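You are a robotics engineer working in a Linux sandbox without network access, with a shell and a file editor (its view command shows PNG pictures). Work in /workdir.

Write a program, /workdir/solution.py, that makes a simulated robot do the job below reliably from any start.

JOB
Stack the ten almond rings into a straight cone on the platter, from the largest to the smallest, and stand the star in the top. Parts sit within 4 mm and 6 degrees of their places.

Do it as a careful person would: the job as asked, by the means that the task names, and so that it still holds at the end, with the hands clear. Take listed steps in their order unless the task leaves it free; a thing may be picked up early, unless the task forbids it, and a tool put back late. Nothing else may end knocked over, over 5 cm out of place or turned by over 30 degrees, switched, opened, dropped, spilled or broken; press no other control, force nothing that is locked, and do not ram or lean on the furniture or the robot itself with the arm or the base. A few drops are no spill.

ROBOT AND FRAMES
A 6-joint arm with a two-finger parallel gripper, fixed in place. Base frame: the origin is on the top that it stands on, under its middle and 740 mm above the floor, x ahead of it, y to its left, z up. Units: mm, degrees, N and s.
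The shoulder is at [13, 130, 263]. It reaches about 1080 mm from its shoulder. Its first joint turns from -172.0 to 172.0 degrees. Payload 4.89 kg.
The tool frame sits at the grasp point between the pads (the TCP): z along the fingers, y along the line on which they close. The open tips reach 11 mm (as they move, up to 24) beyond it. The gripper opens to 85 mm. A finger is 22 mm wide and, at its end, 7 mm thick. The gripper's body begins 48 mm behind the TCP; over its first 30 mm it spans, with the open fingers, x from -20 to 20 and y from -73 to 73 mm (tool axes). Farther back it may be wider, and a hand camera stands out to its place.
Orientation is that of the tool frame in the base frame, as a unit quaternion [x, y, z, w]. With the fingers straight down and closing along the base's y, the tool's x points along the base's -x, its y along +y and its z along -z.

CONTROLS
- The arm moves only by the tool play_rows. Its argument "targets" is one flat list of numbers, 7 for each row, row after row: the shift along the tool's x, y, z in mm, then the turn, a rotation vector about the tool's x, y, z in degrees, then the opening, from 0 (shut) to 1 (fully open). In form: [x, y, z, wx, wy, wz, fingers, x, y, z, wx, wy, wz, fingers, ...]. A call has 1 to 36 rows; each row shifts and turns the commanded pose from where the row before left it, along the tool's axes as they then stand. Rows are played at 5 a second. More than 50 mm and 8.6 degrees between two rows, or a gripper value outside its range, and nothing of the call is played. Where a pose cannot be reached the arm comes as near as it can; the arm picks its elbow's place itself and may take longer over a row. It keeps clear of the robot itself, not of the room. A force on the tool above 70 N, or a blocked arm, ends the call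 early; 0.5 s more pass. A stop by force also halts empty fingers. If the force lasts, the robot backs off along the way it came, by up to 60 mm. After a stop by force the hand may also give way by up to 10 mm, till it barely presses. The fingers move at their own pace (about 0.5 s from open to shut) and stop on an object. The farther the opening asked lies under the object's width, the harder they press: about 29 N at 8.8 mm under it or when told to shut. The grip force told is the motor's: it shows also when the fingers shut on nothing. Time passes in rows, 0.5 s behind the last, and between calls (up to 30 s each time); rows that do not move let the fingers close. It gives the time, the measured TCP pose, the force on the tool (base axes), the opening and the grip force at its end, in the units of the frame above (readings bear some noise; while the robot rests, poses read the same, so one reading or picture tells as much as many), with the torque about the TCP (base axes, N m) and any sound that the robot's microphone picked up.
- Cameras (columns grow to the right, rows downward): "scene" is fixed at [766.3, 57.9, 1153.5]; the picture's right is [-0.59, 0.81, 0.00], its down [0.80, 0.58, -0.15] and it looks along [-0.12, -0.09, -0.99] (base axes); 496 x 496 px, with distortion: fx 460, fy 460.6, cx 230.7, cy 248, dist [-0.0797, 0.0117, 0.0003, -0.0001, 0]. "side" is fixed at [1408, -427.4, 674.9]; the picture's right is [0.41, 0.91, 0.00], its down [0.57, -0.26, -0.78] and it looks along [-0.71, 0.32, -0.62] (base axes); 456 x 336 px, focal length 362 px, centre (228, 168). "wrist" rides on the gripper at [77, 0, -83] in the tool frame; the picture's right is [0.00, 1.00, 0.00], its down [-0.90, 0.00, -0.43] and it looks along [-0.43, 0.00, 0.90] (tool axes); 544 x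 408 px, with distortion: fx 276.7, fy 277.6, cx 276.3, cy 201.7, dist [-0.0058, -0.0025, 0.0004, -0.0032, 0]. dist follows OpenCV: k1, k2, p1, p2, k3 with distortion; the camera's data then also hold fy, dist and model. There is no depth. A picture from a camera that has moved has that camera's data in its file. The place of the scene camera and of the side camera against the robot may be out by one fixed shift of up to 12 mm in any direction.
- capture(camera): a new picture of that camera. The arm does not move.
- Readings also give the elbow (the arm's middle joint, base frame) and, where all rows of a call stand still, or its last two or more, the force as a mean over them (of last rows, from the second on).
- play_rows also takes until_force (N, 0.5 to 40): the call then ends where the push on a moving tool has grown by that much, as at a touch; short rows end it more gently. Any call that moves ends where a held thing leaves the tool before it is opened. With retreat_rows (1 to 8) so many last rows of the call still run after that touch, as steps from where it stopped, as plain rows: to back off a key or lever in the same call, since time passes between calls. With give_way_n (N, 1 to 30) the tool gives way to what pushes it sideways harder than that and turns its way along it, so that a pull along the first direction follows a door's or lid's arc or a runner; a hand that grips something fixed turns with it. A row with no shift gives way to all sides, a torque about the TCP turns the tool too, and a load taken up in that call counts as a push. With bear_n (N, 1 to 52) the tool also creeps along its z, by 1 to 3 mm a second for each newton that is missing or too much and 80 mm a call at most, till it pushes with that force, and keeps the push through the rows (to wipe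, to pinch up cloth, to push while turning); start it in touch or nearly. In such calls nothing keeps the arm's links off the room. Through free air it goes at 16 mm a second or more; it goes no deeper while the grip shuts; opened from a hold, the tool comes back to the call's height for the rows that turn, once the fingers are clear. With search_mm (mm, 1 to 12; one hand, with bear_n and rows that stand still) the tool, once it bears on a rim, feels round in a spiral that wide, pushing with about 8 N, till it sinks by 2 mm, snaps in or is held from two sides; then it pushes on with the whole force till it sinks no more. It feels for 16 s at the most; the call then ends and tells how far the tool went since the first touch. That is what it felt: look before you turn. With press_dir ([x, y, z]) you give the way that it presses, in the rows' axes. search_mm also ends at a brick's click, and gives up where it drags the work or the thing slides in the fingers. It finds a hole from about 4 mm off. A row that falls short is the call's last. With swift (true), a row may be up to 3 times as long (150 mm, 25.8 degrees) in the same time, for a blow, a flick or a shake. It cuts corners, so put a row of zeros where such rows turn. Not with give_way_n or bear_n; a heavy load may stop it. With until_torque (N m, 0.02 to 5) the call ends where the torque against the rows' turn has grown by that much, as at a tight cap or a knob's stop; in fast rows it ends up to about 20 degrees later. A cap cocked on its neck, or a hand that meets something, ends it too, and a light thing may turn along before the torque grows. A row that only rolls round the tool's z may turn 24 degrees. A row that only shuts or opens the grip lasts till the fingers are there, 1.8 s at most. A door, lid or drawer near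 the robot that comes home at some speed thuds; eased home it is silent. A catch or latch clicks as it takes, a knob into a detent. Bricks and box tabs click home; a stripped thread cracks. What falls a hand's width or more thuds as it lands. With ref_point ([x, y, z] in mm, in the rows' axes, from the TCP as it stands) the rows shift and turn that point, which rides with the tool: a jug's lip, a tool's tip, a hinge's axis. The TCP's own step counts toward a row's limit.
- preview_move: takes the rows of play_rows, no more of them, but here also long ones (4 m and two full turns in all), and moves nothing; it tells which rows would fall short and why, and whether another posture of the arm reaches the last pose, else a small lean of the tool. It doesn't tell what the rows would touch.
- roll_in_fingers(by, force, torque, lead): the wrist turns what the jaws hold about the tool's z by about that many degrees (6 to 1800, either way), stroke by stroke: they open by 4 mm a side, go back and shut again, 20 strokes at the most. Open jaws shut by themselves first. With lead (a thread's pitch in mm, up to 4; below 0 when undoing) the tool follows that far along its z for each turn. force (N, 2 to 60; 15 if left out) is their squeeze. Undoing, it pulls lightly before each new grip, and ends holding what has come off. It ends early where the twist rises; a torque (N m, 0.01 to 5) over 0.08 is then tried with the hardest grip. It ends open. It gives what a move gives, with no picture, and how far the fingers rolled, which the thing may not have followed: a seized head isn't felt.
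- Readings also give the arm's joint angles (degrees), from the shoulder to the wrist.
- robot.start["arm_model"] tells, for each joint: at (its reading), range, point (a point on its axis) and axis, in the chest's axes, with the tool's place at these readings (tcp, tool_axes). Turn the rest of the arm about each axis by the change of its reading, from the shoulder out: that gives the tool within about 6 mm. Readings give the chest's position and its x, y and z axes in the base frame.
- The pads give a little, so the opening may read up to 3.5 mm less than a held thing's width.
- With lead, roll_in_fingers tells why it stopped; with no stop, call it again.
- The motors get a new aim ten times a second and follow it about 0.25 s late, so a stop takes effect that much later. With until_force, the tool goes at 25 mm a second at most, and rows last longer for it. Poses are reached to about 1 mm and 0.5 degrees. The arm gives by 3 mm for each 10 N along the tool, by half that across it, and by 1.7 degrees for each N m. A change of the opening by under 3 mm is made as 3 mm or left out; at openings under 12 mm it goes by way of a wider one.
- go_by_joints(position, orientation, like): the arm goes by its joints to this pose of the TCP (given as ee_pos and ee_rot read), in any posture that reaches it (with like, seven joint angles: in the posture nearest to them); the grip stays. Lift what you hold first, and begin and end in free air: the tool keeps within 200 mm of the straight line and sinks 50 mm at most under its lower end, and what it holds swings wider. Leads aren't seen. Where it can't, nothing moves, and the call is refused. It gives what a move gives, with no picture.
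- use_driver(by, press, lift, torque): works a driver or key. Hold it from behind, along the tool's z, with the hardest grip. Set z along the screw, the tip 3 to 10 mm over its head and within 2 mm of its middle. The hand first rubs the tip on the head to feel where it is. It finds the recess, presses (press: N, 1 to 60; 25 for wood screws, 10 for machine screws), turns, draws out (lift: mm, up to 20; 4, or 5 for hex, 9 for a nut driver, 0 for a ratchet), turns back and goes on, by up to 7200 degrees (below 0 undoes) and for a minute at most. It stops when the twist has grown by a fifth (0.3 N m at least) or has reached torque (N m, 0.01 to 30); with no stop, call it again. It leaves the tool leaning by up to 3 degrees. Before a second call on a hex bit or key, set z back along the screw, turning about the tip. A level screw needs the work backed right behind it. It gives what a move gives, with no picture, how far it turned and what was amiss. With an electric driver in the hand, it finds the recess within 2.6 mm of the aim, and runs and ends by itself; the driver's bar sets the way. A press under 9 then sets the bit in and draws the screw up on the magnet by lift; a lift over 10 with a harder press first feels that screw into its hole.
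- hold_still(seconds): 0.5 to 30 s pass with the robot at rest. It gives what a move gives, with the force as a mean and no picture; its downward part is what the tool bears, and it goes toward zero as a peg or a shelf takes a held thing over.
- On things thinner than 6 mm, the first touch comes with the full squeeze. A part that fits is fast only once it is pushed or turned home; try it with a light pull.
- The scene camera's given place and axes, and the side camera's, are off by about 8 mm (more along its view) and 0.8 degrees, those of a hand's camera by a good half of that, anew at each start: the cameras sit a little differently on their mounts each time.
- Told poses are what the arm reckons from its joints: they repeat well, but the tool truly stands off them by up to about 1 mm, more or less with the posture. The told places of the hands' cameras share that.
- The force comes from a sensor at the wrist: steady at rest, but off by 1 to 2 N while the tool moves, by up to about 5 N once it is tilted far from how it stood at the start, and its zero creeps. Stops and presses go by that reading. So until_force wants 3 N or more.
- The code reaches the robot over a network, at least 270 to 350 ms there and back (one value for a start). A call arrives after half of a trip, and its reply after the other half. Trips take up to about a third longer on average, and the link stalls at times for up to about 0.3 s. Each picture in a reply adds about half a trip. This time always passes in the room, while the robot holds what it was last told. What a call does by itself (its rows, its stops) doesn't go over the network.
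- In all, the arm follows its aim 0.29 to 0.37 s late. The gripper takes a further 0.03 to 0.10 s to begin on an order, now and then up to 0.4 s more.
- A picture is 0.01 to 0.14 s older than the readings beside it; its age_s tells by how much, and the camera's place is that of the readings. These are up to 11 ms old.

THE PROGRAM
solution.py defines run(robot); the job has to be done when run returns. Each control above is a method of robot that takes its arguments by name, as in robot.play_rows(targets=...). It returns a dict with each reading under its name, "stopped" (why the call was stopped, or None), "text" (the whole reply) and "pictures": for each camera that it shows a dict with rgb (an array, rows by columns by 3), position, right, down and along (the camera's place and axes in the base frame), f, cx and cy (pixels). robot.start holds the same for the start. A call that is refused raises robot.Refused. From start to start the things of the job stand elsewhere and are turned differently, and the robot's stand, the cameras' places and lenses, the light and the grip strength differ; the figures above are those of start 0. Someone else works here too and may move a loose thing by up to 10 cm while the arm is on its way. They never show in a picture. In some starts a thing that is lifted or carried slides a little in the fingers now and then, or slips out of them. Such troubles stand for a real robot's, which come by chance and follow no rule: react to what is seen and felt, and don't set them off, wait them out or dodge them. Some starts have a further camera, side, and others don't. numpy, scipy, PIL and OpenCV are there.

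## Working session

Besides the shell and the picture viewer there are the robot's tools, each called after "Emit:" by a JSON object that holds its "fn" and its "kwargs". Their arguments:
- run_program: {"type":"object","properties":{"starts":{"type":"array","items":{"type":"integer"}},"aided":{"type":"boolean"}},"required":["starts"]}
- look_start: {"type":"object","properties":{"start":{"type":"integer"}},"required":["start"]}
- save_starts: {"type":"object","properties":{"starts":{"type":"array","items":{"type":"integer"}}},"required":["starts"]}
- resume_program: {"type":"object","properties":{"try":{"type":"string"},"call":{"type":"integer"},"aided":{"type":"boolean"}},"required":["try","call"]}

Start 0 reads:
t: 0.0
ee_pos: [483.7, 296.2, 309.9]
ee_rot: [0.0, 1.0, 0.0, 0.0]
force: [0.0, 0.0, 0.0]
moment: [0.0, 0.0, 0.0]
opening: 85.2
grasp_force: 0.1
joint angles: [19.9, 4.2, 0.0, 105.9, 110.1, 90.0, 19.9]
elbow: [87.0, 17.0, 686.8]
chest position: [-0.1, 0.1, 263.0]
chest axes: [[1.0, 0.0, 0.0], [0.0, 1.0, 0.0], [0.0, 0.0, 1.0]]
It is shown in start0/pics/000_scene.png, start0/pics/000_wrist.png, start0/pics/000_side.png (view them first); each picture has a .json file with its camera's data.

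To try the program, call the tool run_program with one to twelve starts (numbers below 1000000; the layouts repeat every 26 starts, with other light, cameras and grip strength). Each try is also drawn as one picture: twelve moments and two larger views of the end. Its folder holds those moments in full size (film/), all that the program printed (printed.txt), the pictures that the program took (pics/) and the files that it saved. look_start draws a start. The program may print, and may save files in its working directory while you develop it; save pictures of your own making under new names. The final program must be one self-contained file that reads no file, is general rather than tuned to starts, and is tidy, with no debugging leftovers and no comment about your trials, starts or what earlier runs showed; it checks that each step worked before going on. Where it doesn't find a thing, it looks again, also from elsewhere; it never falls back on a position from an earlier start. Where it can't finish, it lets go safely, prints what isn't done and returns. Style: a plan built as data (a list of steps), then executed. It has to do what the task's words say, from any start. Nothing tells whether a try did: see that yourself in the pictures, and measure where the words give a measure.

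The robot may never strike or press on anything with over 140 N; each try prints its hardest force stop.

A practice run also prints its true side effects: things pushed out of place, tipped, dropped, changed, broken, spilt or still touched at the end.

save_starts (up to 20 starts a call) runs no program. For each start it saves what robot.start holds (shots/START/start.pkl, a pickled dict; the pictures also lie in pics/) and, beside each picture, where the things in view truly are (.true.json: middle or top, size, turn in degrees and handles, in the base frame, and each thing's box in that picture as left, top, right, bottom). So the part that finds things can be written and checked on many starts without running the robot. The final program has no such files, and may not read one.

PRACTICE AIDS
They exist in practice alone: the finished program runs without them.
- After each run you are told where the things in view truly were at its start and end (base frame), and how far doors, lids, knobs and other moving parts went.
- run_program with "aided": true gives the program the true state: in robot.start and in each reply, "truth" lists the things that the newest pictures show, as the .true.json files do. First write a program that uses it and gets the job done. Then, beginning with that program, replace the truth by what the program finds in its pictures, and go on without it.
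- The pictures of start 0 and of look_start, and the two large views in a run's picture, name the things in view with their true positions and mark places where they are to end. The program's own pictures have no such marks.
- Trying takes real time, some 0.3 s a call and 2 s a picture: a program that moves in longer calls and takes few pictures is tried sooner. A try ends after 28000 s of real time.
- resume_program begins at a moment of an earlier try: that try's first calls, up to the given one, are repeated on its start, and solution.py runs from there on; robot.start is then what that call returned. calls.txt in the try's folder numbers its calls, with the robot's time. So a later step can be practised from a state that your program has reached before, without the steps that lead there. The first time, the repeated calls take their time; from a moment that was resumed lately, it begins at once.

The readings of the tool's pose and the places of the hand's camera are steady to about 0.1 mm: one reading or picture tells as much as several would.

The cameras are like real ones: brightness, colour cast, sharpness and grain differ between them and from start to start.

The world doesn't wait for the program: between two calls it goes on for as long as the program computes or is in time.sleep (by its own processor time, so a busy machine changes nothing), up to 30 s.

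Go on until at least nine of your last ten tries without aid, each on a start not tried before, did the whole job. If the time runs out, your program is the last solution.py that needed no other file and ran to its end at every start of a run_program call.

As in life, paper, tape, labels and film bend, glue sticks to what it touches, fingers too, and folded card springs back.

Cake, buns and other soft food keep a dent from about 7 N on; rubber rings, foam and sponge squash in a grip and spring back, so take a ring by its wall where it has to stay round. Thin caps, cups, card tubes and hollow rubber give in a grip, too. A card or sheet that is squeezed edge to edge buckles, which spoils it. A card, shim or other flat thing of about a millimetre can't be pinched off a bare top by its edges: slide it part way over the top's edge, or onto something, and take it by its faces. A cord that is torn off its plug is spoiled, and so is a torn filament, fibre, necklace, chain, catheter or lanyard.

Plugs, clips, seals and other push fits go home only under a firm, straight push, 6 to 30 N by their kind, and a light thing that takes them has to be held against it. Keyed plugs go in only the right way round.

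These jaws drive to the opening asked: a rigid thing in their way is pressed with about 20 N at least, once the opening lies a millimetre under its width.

```bash
cd /workdir; ls -laR . | head -50; for f in start0/pics/*.json; do echo $f; cat $f; echo; done; nproc; free -g; python3 -c "import numpy, scipy, cv2, PIL; print(numpy.__version__, scipy.__version__, cv2.__version__, PIL.__version__)"
```

```text
.:
total 16
drwxr-xr-x  4 agent agent 4096 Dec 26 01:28 .
drwxr-xr-x 22 root  root  4096 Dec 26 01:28 ..
drwxr-xr-x  2 agent agent 4096 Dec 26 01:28 pics
drwxr-xr-x  3 agent agent 4096 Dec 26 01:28 start0

./pics:
total 8
drwxr-xr-x 2 agent agent 4096 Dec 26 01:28 .
drwxr-xr-x 4 agent agent 4096 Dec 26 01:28 ..

./start0:
total 12
drwxr-xr-x 3 agent agent 4096 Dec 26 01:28 .
drwxr-xr-x 4 agent agent 4096 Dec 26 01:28 ..
drwxr-xr-x 2 agent agent 4096 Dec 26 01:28 pics

./start0/pics:
total 888
drwxr-xr-x 2 agent agent   4096 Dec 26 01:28 .
drwxr-xr-x 3 agent agent   4096 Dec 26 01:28 ..
-rw-r--r-- 1 agent agent    272 Jan  1  1970 000_scene.json
-rw-r--r-- 1 agent agent 371514 Jan  1  1970 000_scene.png
-rw-r--r-- 1 agent agent    195 Jan  1  1970 000_side.json
-rw-r--r-- 1 agent agent 239613 Jan  1  1970 000_side.png
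-rw-r--r-- 1 agent agent    272 Jan  1  1970 000_wrist.json
-rw-r--r-- 1 agent agent 272232 Jan  1  1970 000_wrist.png
start0/pics/000_scene.json
{"position": [766.3, 57.9, 1153.5], "right": [-0.5877, 0.8091, 0.0], "down": [0.8002, 0.5812, -0.1481], "along": [-0.1198, -0.087, -0.989], "f": 460.0, "cx": 230.7, "cy": 248.0, "fy": 460.6, "dist": [-0.0797, 0.0117, 0.0003, -0.0001, 0], "model": "radial", "age_s": 0.023}
start0/pics/000_side.json
{"position": [1408.0, -427.4, 674.9], "right": [0.4124, 0.911, 0.0], "down": [0.5673, -0.2568, -0.7825], "along": [-0.7129, 0.3227, -0.6227], "f": 361.6, "cx": 228.0, "cy": 168.0, "age_s": 0.032}
start0/pics/000_wrist.json
{"position": [406.6, 296.3, 392.6], "right": [-0.0005, 1.0, 0.0008], "down": [0.9023, 0.0001, 0.4312], "along": [0.4312, 0.0009, -0.9023], "f": 276.7, "cx": 276.3, "cy": 201.7, "fy": 277.6, "dist": [-0.0058, -0.0025, 0.0004, -0.0032, 0], "model": "radial", "age_s": 0.048}
2
               total        used        free      shared  buff/cache   available
Mem:               3           0           3           0           0           3
Swap:              0           0           0
2.3.5 1.16.1 4.12.0 12.3.0
```

View /workdir/start0/pics/000_scene.png

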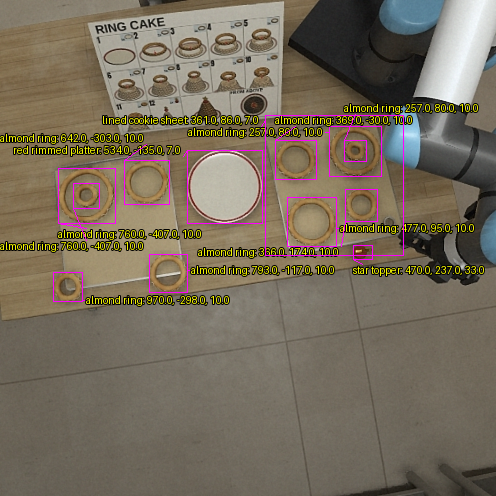

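View /workdir/start0/pics/000_wrist.png

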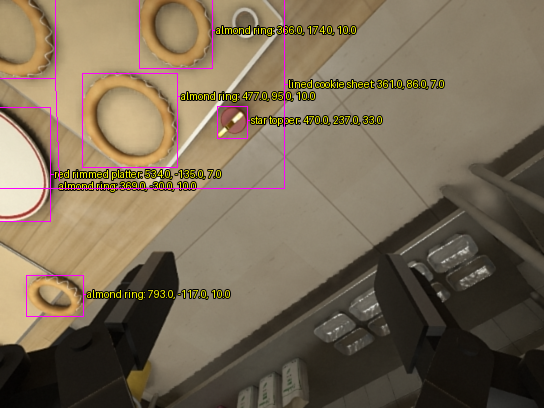

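View /workdir/start0/pics/000_side.png

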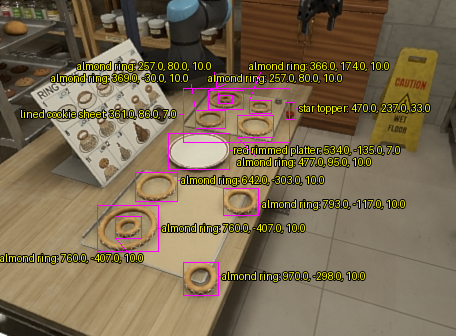

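Emit:
{"fn": "save_starts", "kwargs": {"starts": [0,1,2,3,4,5,6,7,8,9,10,11,12,13,14,15,16,17,18,19]}}

```text
shots/0: start.pkl, pics/000_scene.true.json, pics/000_wrist.true.json, pics/000_side.true.json
shots/1: start.pkl, pics/000_scene.true.json, pics/000_wrist.true.json, pics/000_side.true.json
shots/2: start.pkl, pics/000_scene.true.json, pics/000_wrist.true.json, pics/000_side.true.json
shots/3: start.pkl, pics/000_scene.true.json, pics/000_wrist.true.json, pics/000_side.true.json
shots/4: start.pkl, pics/000_scene.true.json, pics/000_wrist.true.json, pics/000_side.true.json
shots/5: start.pkl, pics/000_scene.true.json, pics/000_wrist.true.json, pics/000_side.true.json
shots/6: start.pkl, pics/000_scene.true.json, pics/000_wrist.true.json, pics/000_side.true.json
shots/7: start.pkl, pics/000_scene.true.json, pics/000_wrist.true.json, pics/000_side.true.json
shots/8: start.pkl, pics/000_scene.true.json, pics/000_wrist.true.json, pics/000_side.true.json
shots/9: start.pkl, pics/000_scene.true.json, pics/000_wrist.true.json, pics/000_side.true.json
shots/10: start.pkl, pics/000_scene.true.json, pics/000_wrist.true.json, pics/000_side.true.json
shots/11: start.pkl, pics/000_scene.true.json, pics/000_wrist.true.json, pics/000_side.true.json
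shots/12: start.pkl, pics/000_scene.true.json, pics/000_wrist.true.json, pics/000_side.true.json
shots/13: start.pkl, pics/000_scene.true.json, pics/000_wrist.true.json, pics/000_side.true.json
shots/14: start.pkl, pics/000_scene.true.json, pics/000_wrist.true.json, pics/000_side.true.json
shots/15: start.pkl, pics/000_scene.true.json, pics/000_wrist.true.json, pics/000_side.true.json
shots/16: start.pkl, pics/000_scene.true.json, pics/000_wrist.true.json, pics/000_side.true.json
shots/17: start.pkl, pics/000_scene.true.json, pics/000_wrist.true.json, pics/000_side.true.json
shots/18: start.pkl, pics/000_scene.true.json, pics/000_wrist.true.json, pics/000_side.true.json
shots/19: start.pkl, pics/000_scene.true.json, pics/000_wrist.true.json, pics/000_side.true.json
```

Emit:
{"fn": "save_starts", "kwargs": {"starts": [20,21,22,23,24,25,26,27,28,29,30,31,32,33,34,35,36,37,38,39]}}

```text
shots/20: start.pkl, pics/000_scene.true.json, pics/000_wrist.true.json, pics/000_side.true.json
shots/21: start.pkl, pics/000_scene.true.json, pics/000_wrist.true.json, pics/000_side.true.json
shots/22: start.pkl, pics/000_scene.true.json, pics/000_wrist.true.json, pics/000_side.true.json
shots/23: start.pkl, pics/000_scene.true.json, pics/000_wrist.true.json, pics/000_side.true.json
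shots/24: start.pkl, pics/000_scene.true.json, pics/000_wrist.true.json, pics/000_side.true.json
shots/25: start.pkl, pics/000_scene.true.json, pics/000_wrist.true.json, pics/000_side.true.json
shots/26: start.pkl, pics/000_scene.true.json, pics/000_wrist.true.json, pics/000_side.true.json
start 27: the simulator could not run this start; take another
shots/28: start.pkl, pics/000_scene.true.json, pics/000_wrist.true.json, pics/000_side.true.json
shots/29: start.pkl, pics/000_scene.true.json, pics/000_wrist.true.json, pics/000_side.true.json
shots/30: start.pkl, pics/000_scene.true.json, pics/000_wrist.true.json, pics/000_side.true.json
shots/31: start.pkl, pics/000_scene.true.json, pics/000_wrist.true.json, pics/000_side.true.json
shots/32: start.pkl, pics/000_scene.true.json, pics/000_wrist.true.json, pics/000_side.true.json
shots/33: start.pkl, pics/000_scene.true.json, pics/000_wrist.true.json, pics/000_side.true.json
shots/34: start.pkl, pics/000_scene.true.json, pics/000_wrist.true.json, pics/000_side.true.json
shots/35: start.pkl, pics/000_scene.true.json, pics/000_wrist.true.json, pics/000_side.true.json
shots/36: start.pkl, pics/000_scene.true.json, pics/000_wrist.true.json, pics/000_side.true.json
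shots/37: start.pkl, pics/000_scene.true.json, pics/000_wrist.true.json, pics/000_side.true.json
start 38: the simulator could not run this start; take another
shots/39: start.pkl, pics/000_scene.true.json, pics/000_wrist.true.json, pics/000_side.true.json
```

```bash
cd /workdir; ls -R shots/0; for f in shots/0/pics/*.true.json; do echo $f; cat $f; echo; done; python3 -c "
import pickle
d=pickle.load(open('shots/0/start.pkl','rb'))
for k,v in d.items():
    if k=='pictures':
        for c,p in v.items(): print(c,{a:(b if a!='rgb' else b.shape) for a,b in p.items()})
    else: print(k,v)
"
```

```text
shots/0:
pics
start.pkl

shots/0/pics:
000_scene.json
000_scene.png
000_scene.true.json
000_side.json
000_side.png
000_side.true.json
000_wrist.json
000_wrist.png
000_wrist.true.json
shots/0/pics/000_scene.true.json
{"time_s": 0.0, "things": [{"name": "red rimmed platter", "centre": [534.0, -135.0, 7.0], "size": [190.0, 190.0, 15.0], "yaw": 142.0, "tilt": 0, "foot_top_z": [0.0, 15.0], "box": [187, 150, 262, 223]}, {"name": "almond ring", "centre": [760.0, -407.0, 10.0], "size": [142.0, 142.0, 13.0], "yaw": 135.0, "tilt": 0, "foot_top_z": [4.0, 17.0], "box": [58, 168, 115, 223]}, {"name": "almond ring", "centre": [257.0, 80.0, 10.0], "size": [132.0, 132.0, 13.0], "yaw": 174.0, "tilt": 0, "foot_top_z": [4.0, 17.0], "box": [329, 126, 381, 176]}, {"name": "almond ring", "centre": [477.0, 95.0, 10.0], "size": [122.0, 122.0, 13.0], "yaw": -149.0, "tilt": 0, "foot_top_z": [4.0, 17.0], "box": [287, 197, 336, 246]}, {"name": "almond ring", "centre": [642.0, -303.0, 10.0], "size": [112.0, 112.0, 13.0], "yaw": -114.0, "tilt": 0, "foot_top_z": [4.0, 17.0], "box": [124, 160, 169, 204]}, {"name": "almond ring", "centre": [369.0, -30.0, 10.0], "size": [102.0, 102.0, 13.0], "yaw": -75.0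, "tilt": 0, "foot_top_z": [4.0, 17.0], "box": [275, 140, 316, 179]}, {"name": "almond ring", "centre": [793.0, -117.0, 10.0], "size": [92.0, 92.0, 13.0], "yaw": 167.0, "tilt": 0, "foot_top_z": [4.0, 17.0], "box": [149, 254, 187, 292]}, {"name": "almond ring", "centre": [366.0, 174.0, 10.0], "size": [82.0, 82.0, 13.0], "yaw": -1.0, "tilt": 0, "foot_top_z": [4.0, 17.0], "box": [345, 189, 377, 221]}, {"name": "almond ring", "centre": [970.0, -298.0, 10.0], "size": [72.0, 72.0, 13.0], "yaw": 92.0, "tilt": 5, "foot_top_z": [0.0, 20.0], "box": [53, 272, 82, 301]}, {"name": "almond ring", "centre": [760.0, -407.0, 10.0], "size": [62.0, 62.0, 13.0], "yaw": 71.0, "tilt": 0, "foot_top_z": [4.0, 17.0], "box": [73, 183, 99, 208]}, {"name": "almond ring", "centre": [257.0, 80.0, 10.0], "size": [52.0, 52.0, 13.0], "yaw": 110.0, "tilt": 0, "foot_top_z": [4.0, 17.0], "box": [344, 140, 366, 161]}, {"name": "star topper", "centre": [470.0, 237.0, 33.0], "size": [42.0, 34.0, 66.0], "yaw": 132.0, "tilt": 0, "foot_top_z": [0.0, 66.0], "box": [353, 245, 372, 259]}, {"name": "lined cookie sheet", "centre": [361.0, 86.0, 7.0], "size": [300.0, 320.0, 14.0], "yaw": 137.0, "tilt": 0, "foot_top_z": [0.0, 14.0], "box": [265, 115, 403, 255]}]}
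shots/0/pics/000_side.true.json
{"time_s": 0.0, "things": [{"name": "red rimmed platter", "centre": [534.0, -135.0, 7.0], "size": [190.0, 190.0, 15.0], "yaw": 142.0, "tilt": 0, "foot_top_z": [0.0, 15.0], "box": [168, 133, 229, 169]}, {"name": "almond ring", "centre": [760.0, -407.0, 10.0], "size": [142.0, 142.0, 13.0], "yaw": 135.0, "tilt": 0, "foot_top_z": [4.0, 17.0], "box": [97, 205, 158, 251]}, {"name": "almond ring", "centre": [257.0, 80.0, 10.0], "size": [132.0, 132.0, 13.0], "yaw": 174.0, "tilt": 0, "foot_top_z": [4.0, 17.0], "box": [208, 90, 243, 109]}, {"name": "almond ring", "centre": [477.0, 95.0, 10.0], "size": [122.0, 122.0, 13.0], "yaw": -149.0, "tilt": 0, "foot_top_z": [4.0, 17.0], "box": [237, 115, 273, 137]}, {"name": "almond ring", "centre": [642.0, -303.0, 10.0], "size": [112.0, 112.0, 13.0], "yaw": -114.0, "tilt": 0, "foot_top_z": [4.0, 17.0], "box": [135, 172, 177, 201]}, {"name": "almond ring", "centre": [369.0, -30.0, 10.0], "size": [102.0, 102.0, 13.0], "yaw": -75.0, "tilt": 0, "foot_top_z": [4.0, 17.0], "box": [195, 110, 225, 128]}, {"name": "almond ring", "centre": [793.0, -117.0, 10.0], "size": [92.0, 92.0, 13.0], "yaw": 167.0, "tilt": 0, "foot_top_z": [4.0, 17.0], "box": [223, 188, 258, 215]}, {"name": "almond ring", "centre": [366.0, 174.0, 10.0], "size": [82.0, 82.0, 13.0], "yaw": -1.0, "tilt": 0, "foot_top_z": [4.0, 17.0], "box": [249, 100, 271, 113]}, {"name": "almond ring", "centre": [970.0, -298.0, 10.0], "size": [72.0, 72.0, 13.0], "yaw": 92.0, "tilt": 5, "foot_top_z": [0.0, 20.0], "box": [183, 262, 218, 295]}, {"name": "almond ring", "centre": [760.0, -407.0, 10.0], "size": [62.0, 62.0, 13.0], "yaw": 71.0, "tilt": 0, "foot_top_z": [4.0, 17.0], "box": [115, 216, 141, 238]}, {"name": "almond ring", "centre": [257.0, 80.0, 10.0], "size":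 [52.0, 52.0, 13.0], "yaw": 110.0, "tilt": 0, "foot_top_z": [4.0, 17.0], "box": [218, 95, 232, 103]}, {"name": "star topper", "centre": [470.0, 237.0, 33.0], "size": [42.0, 34.0, 66.0], "yaw": 132.0, "tilt": 0, "foot_top_z": [0.0, 66.0], "box": [285, 102, 295, 119]}, {"name": "lined cookie sheet", "centre": [361.0, 86.0, 7.0], "size": [300.0, 320.0, 14.0], "yaw": 137.0, "tilt": 0, "foot_top_z": [0.0, 14.0], "box": [183, 88, 289, 142]}]}
shots/0/pics/000_wrist.true.json
{"time_s": 0.0, "things": [{"name": "red rimmed platter", "centre": [534.0, -135.0, 7.0], "size": [190.0, 190.0, 15.0], "yaw": 142.0, "tilt": 0, "foot_top_z": [0.0, 15.0], "box": [-5, 107, 50, 221]}, {"name": "almond ring", "centre": [760.0, -407.0, 10.0], "size": [142.0, 142.0, 13.0], "yaw": 135.0, "tilt": 0, "foot_top_z": [4.0, 17.0]}, {"name": "almond ring", "centre": [257.0, 80.0, 10.0], "size": [132.0, 132.0, 13.0], "yaw": 174.0, "tilt": 0, "foot_top_z": [4.0, 17.0]}, {"name": "almond ring", "centre": [477.0, 95.0, 10.0], "size": [122.0, 122.0, 13.0], "yaw": -149.0, "tilt": 0, "foot_top_z": [4.0, 17.0], "box": [82, 73, 177, 167]}, {"name": "almond ring", "centre": [642.0, -303.0, 10.0], "size": [112.0, 112.0, 13.0], "yaw": -114.0, "tilt": 0, "foot_top_z": [4.0, 17.0]}, {"name": "almond ring", "centre": [369.0, -30.0, 10.0], "size": [102.0, 102.0, 13.0], "yaw": -75.0, "tilt": 0, "foot_top_z": [4.0, 17.0], "box": [-4, -9, 55, 78]}, {"name": "almond ring", "centre": [793.0, -117.0, 10.0], "size": [92.0, 92.0, 13.0], "yaw": 167.0, "tilt": 0, "foot_top_z": [4.0, 17.0], "box": [26, 275, 83, 316]}, {"name": "almond ring", "centre": [366.0, 174.0, 10.0], "size": [82.0, 82.0, 13.0], "yaw": -1.0, "tilt": 0, "foot_top_z": [4.0, 17.0], "box": [139, -9, 212, 68]}, {"name": "almond ring", "centre": [970.0, -298.0,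 10.0], "size": [72.0, 72.0, 13.0], "yaw": 92.0, "tilt": 5, "foot_top_z": [0.0, 20.0]}, {"name": "almond ring", "centre": [760.0, -407.0, 10.0], "size": [62.0, 62.0, 13.0], "yaw": 71.0, "tilt": 0, "foot_top_z": [4.0, 17.0]}, {"name": "almond ring", "centre": [257.0, 80.0, 10.0], "size": [52.0, 52.0, 13.0], "yaw": 110.0, "tilt": 0, "foot_top_z": [4.0, 17.0]}, {"name": "star topper", "centre": [470.0, 237.0, 33.0], "size": [42.0, 34.0, 66.0], "yaw": 132.0, "tilt": 0, "foot_top_z": [0.0, 66.0], "box": [217, 106, 247, 138]}, {"name": "lined cookie sheet", "centre": [361.0, 86.0, 7.0], "size": [300.0, 320.0, 14.0], "yaw": 137.0, "tilt": 0, "foot_top_z": [0.0, 14.0], "box": [-5, -9, 284, 188]}]}
stopped None
text t: 0.0
ee_pos: [483.7, 296.2, 309.9]
ee_rot: [0.0, 1.0, 0.0, 0.0]
force: [0.0, 0.0, 0.0]
moment: [0.0, 0.0, 0.0]
opening: 85.2
grasp_force: 0.1
joint angles: [19.9, 4.2, 0.0, 105.9, 110.1, 90.0, 19.9]
elbow: [87.0, 17.0, 686.8]
chest position: [-0.1, 0.1, 263.0]
chest axes: [[1.0, 0.0, 0.0], [0.0, 1.0, 0.0], [0.0, 0.0, 1.0]]
t 0.0
ee_pos [483.7, 296.2, 309.9]
ee_rot [0.0, 1.0, 0.0, 0.0]
force [0.0, 0.0, 0.0]
moment [0.0, 0.0, 0.0]
opening 85.2
grasp_force 0.1
joint angles [19.9, 4.2, 0.0, 105.9, 110.1, 90.0, 19.9]
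elbow [87.0, 17.0, 686.8]
chest position [-0.1, 0.1, 263.0]
chest axes [[1.0, 0.0, 0.0], [0.0, 1.0, 0.0], [0.0, 0.0, 1.0]]
scene {'position': array([ 766.3,   57.9, 1153.5]), 'right': array([-0.5877,  0.8091,  0.    ]), 'down': array([ 0.8002,  0.5812, -0.1481]), 'along': array([-0.1198, -0.087 , -0.989 ]), 'f': 460.0, 'cx': 230.7, 'cy': 248.0, 'fy': 460.6, 'dist': array([-0.0797,  0.0117,  0.0003, -0.0001,  0.    ]), 'model': 'radial', 'age_s': 0.023, 'rgb': (496, 496, 3)}
wrist {'position': array([406.6, 296.3, 392.6]), 'right': array([-5.e-04,  1.e+00,  8.e-04]), 'down': array([9.023e-01, 1.000e-04, 4.312e-01]), 'along': array([ 4.312e-01,  9.000e-04, -9.023e-01]), 'f': 276.7, 'cx': 276.3, 'cy': 201.7, 'fy': 277.6, 'dist': array([-0.0058, -0.0025,  0.0004, -0.0032,  0.    ]), 'model': 'radial', 'age_s': 0.048, 'rgb': (408, 544, 3)}
side {'position': array([1408. , -427.4,  674.9]), 'right': array([0.4124, 0.911 , 0.    ]), 'down': array([ 0.5673, -0.2568, -0.7825]), 'along': array([-0.7129,  0.3227, -0.6227]), 'f': 361.6, 'cx': 228.0, 'cy': 168.0, 'age_s': 0.032, 'rgb': (336, 456, 3)}
arm_model {'at': [19.93, 4.21, 0.0, 105.94, 110.14, 90.0, 19.93], 'range': [[-170.0, 170.0], [-95.0, 112.0], [0.0, 0.0], [2.0, 164.0], [-66.0, 273.0], [-170.0, 170.0], [-175.0, 175.0]], 'point': [[60.0, 0.0, 0.0], [13.0, 129.7, 0.0], [13.0, 129.7, 0.0], [86.9, 17.2, 423.9], [432.9, 142.7, 288.9], [389.6, 262.1, 288.9], [483.6, 296.2, 188.9]], 'axis': [[0.0, 0.0, 1.0], [-0.3409, 0.9401, 0.0], [0.0, 0.0, 0.0], [-0.3409, 0.9401, 0.0], [0.3409, -0.9401, 0.0], [-0.9401, -0.3409, 0.0002], [-0.0002, 0.0, -1.0]], 'slides': [False, False, False, False, False, False, False], 'tcp': [483.6, 296.2, 46.8], 'tool_axes': [[-1.0, 0.0, 0.0002], [0.0, 1.0, 0.0], [-0.0002, 0.0, -1.0]]}
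```

```bash
cd /workdir; mkdir -p w; cat > w/mont.py <<'E'
import cv2, numpy as np, sys, os
def mont(files, out, cols, scale=1.0, labels=None):
    ims=[cv2.imread(f) if isinstance(f,str) else f for f in files]
    ims=[cv2.resize(i,None,fx=scale,fy=scale,interpolation=cv2.INTER_CUBIC if scale>1 else cv2.INTER_AREA) for i in ims]
    h=max(i.shape[0] for i in ims); w=max(i.shape[1] for i in ims)
    rows=(len(ims)+cols-1)//cols
    M=np.zeros((rows*h,cols*w,3),np.uint8)
    for k,i in enumerate(ims):
        i=i.copy()
        if labels: cv2.putText(i,str(labels[k]),(5,20),cv2.FONT_HERSHEY_SIMPLEX,0.6,(0,255,255),2)
        M[(k//cols)*h:(k//cols)*h+i.shape[0],(k%cols)*w:(k%cols)*w+i.shape[1]]=i
    cv2.imwrite(out,M)
E
python3 -c "
import sys; sys.path.insert(0,'w')
from mont import *
mont([f'shots/{s}/pics/000_scene.png' for s in range(12)],'w/m1.png',4,labels=list(range(12)))
mont([f'shots/{s}/pics/000_scene.png' for s in range(12,26)],'w/m2.png',4,labels=list(range(12,26)))
"
python3 - <<'E'
import json,glob,pickle,os
import numpy as np
for s in range(40):
    if not os.path.exists(f'/workdir/shots/{s}/start.pkl'): continue
    d=pickle.load(open(f'/workdir/shots/{s}/start.pkl','rb'))
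    t=json.load(open(f'/workdir/shots/{s}/pics/000_scene.true.json'))['things']
    print(s,d['ee_pos'],d['ee_rot'],d['chest position'],list(d['pictures']),d['pictures']['scene']['position'],d['pictures']['scene']['rgb'].shape,d['pictures']['wrist']['rgb'].shape,d['pictures']['wrist']['f'])
    print('   ',' '.join(f"{x['name'][:3]}{x['size'][0]:.0f}x{x['size'][2]:.0f}({x['centre'][0]:.0f},{x['centre'][1]:.0f},{x['centre'][2]:.0f}{',t%d'%x['tilt'] if x['tilt'] else ''})" for x in t))
E
```

```text
0 [483.7, 296.2, 309.9] [0.0, 1.0, 0.0, 0.0] [-0.1, 0.1, 263.0] ['scene', 'wrist', 'side'] [ 766.3   57.9 1153.5] (496, 496, 3) (408, 544, 3) 276.7
    red190x15(534,-135,7) alm142x13(760,-407,10) alm132x13(257,80,10) alm122x13(477,95,10) alm112x13(642,-303,10) alm102x13(369,-30,10) alm92x13(793,-117,10) alm82x13(366,174,10) alm72x13(970,-298,10,t5) alm62x13(760,-407,10) alm52x13(257,80,10) sta42x66(470,237,33) lin300x14(361,86,7)
1 [470.7, -85.3, 312.8] [-0.002, 1.0, -0.001, 0.0] [0.0, -0.1, 263.0] ['scene', 'wrist', 'side'] [ 999.5   48.4 1102.2] (496, 496, 3) (408, 544, 3) 276.7
    red190x15(647,-32,7) alm142x13(866,-301,10) alm132x13(377,189,10) alm122x13(615,184,10) alm112x13(768,-170,10) alm102x13(504,77,10) alm92x13(918,-28,10) alm82x13(490,278,10) alm72x13(1078,-201,10,t5) alm62x13(866,-301,10) alm52x13(377,189,10) sta42x66(383,413,13,t107) lea420x265(438,-187,133) lin300x14(481,191,7)
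2 [361.0, -262.3, 270.8] [0.0, 1.0, 0.002, -0.001] [-0.1, 0.1, 262.8] ['scene', 'wrist', 'side'] [ 526.9  407.1 1051.7] (496, 496, 3) (408, 544, 3) 276.7
    red190x15(544,2,7) alm142x13(733,-289,10) alm132x13(258,223,10) alm122x13(479,217,10) alm112x13(674,-128,10) alm102x13(360,103,10) alm92x13(789,-40,10) alm82x13(376,306,10) alm72x13(872,-127,10) alm62x13(733,-289,10) alm52x13(258,223,10) sta42x66(281,447,13,t107) lea420x265(345,-186,133) cho64x12(96,-512,119) che64x12(28,-452,119) chi64x12(-40,-393,119)
3 [564.2, 64.8, 321.4] [0.0, 1.0, 0.0, 0.0] [-0.0, 0.1, 263.0] ['scene', 'wrist', 'side'] [ 473.7   30.4 1120.3] (496, 496, 3) (408, 544, 3) 276.7
    red190x15(526,-8,7) alm142x13(760,-265,10) alm132x13(257,209,10) alm122x13(477,227,10) alm112x13(642,-161,10) alm102x13(370,101,10) alm92x13(795,-61,10) alm82x13(365,304,10) alm72x13(943,-99,9,t5) alm62x13(760,-265,10) alm52x13(257,209,10) sta42x66(390,453,33) lea420x265(384,-222,133) lin300x14(360,217,7) lin300x14(764,-163,7)
4 [295.3, -322.6, 308.4] [0.0, 1.0, 0.0, 0.0] [0.1, 0.1, 263.1] ['scene', 'wrist', 'side'] [1000.2 -667.4 1402. ] (496, 496, 3) (408, 544, 3) 276.7
    red190x15(402,-374,7) alm142x13(400,-725,10) alm132x13(391,-29,10) alm122x13(564,-167,10) alm112x13(390,-568,10) alm102x13(400,-186,10) alm92x13(605,-589,10) alm82x13(535,-34,10) alm72x13(550,-818,9,t5) alm62x13(536,-695,10) alm52x13(391,-29,10) sta42x66(587,58,37) lea420x265(164,-356,133) lin300x14(472,-95,7)
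5 [383.2, -354.9, 316.3] [-0.001, 1.0, 0.0, 0.0] [-0.1, -0.0, 263.2] ['scene', 'wrist', 'side'] [ 895.8  236.2 1406.4] (496, 496, 3) (408, 544, 3) 276.7Traceback (most recent call last):
  File "<stdin>", line 8, in <module>
  File "<stdin>", line 8, in <genexpr>
KeyError: 'size'
```

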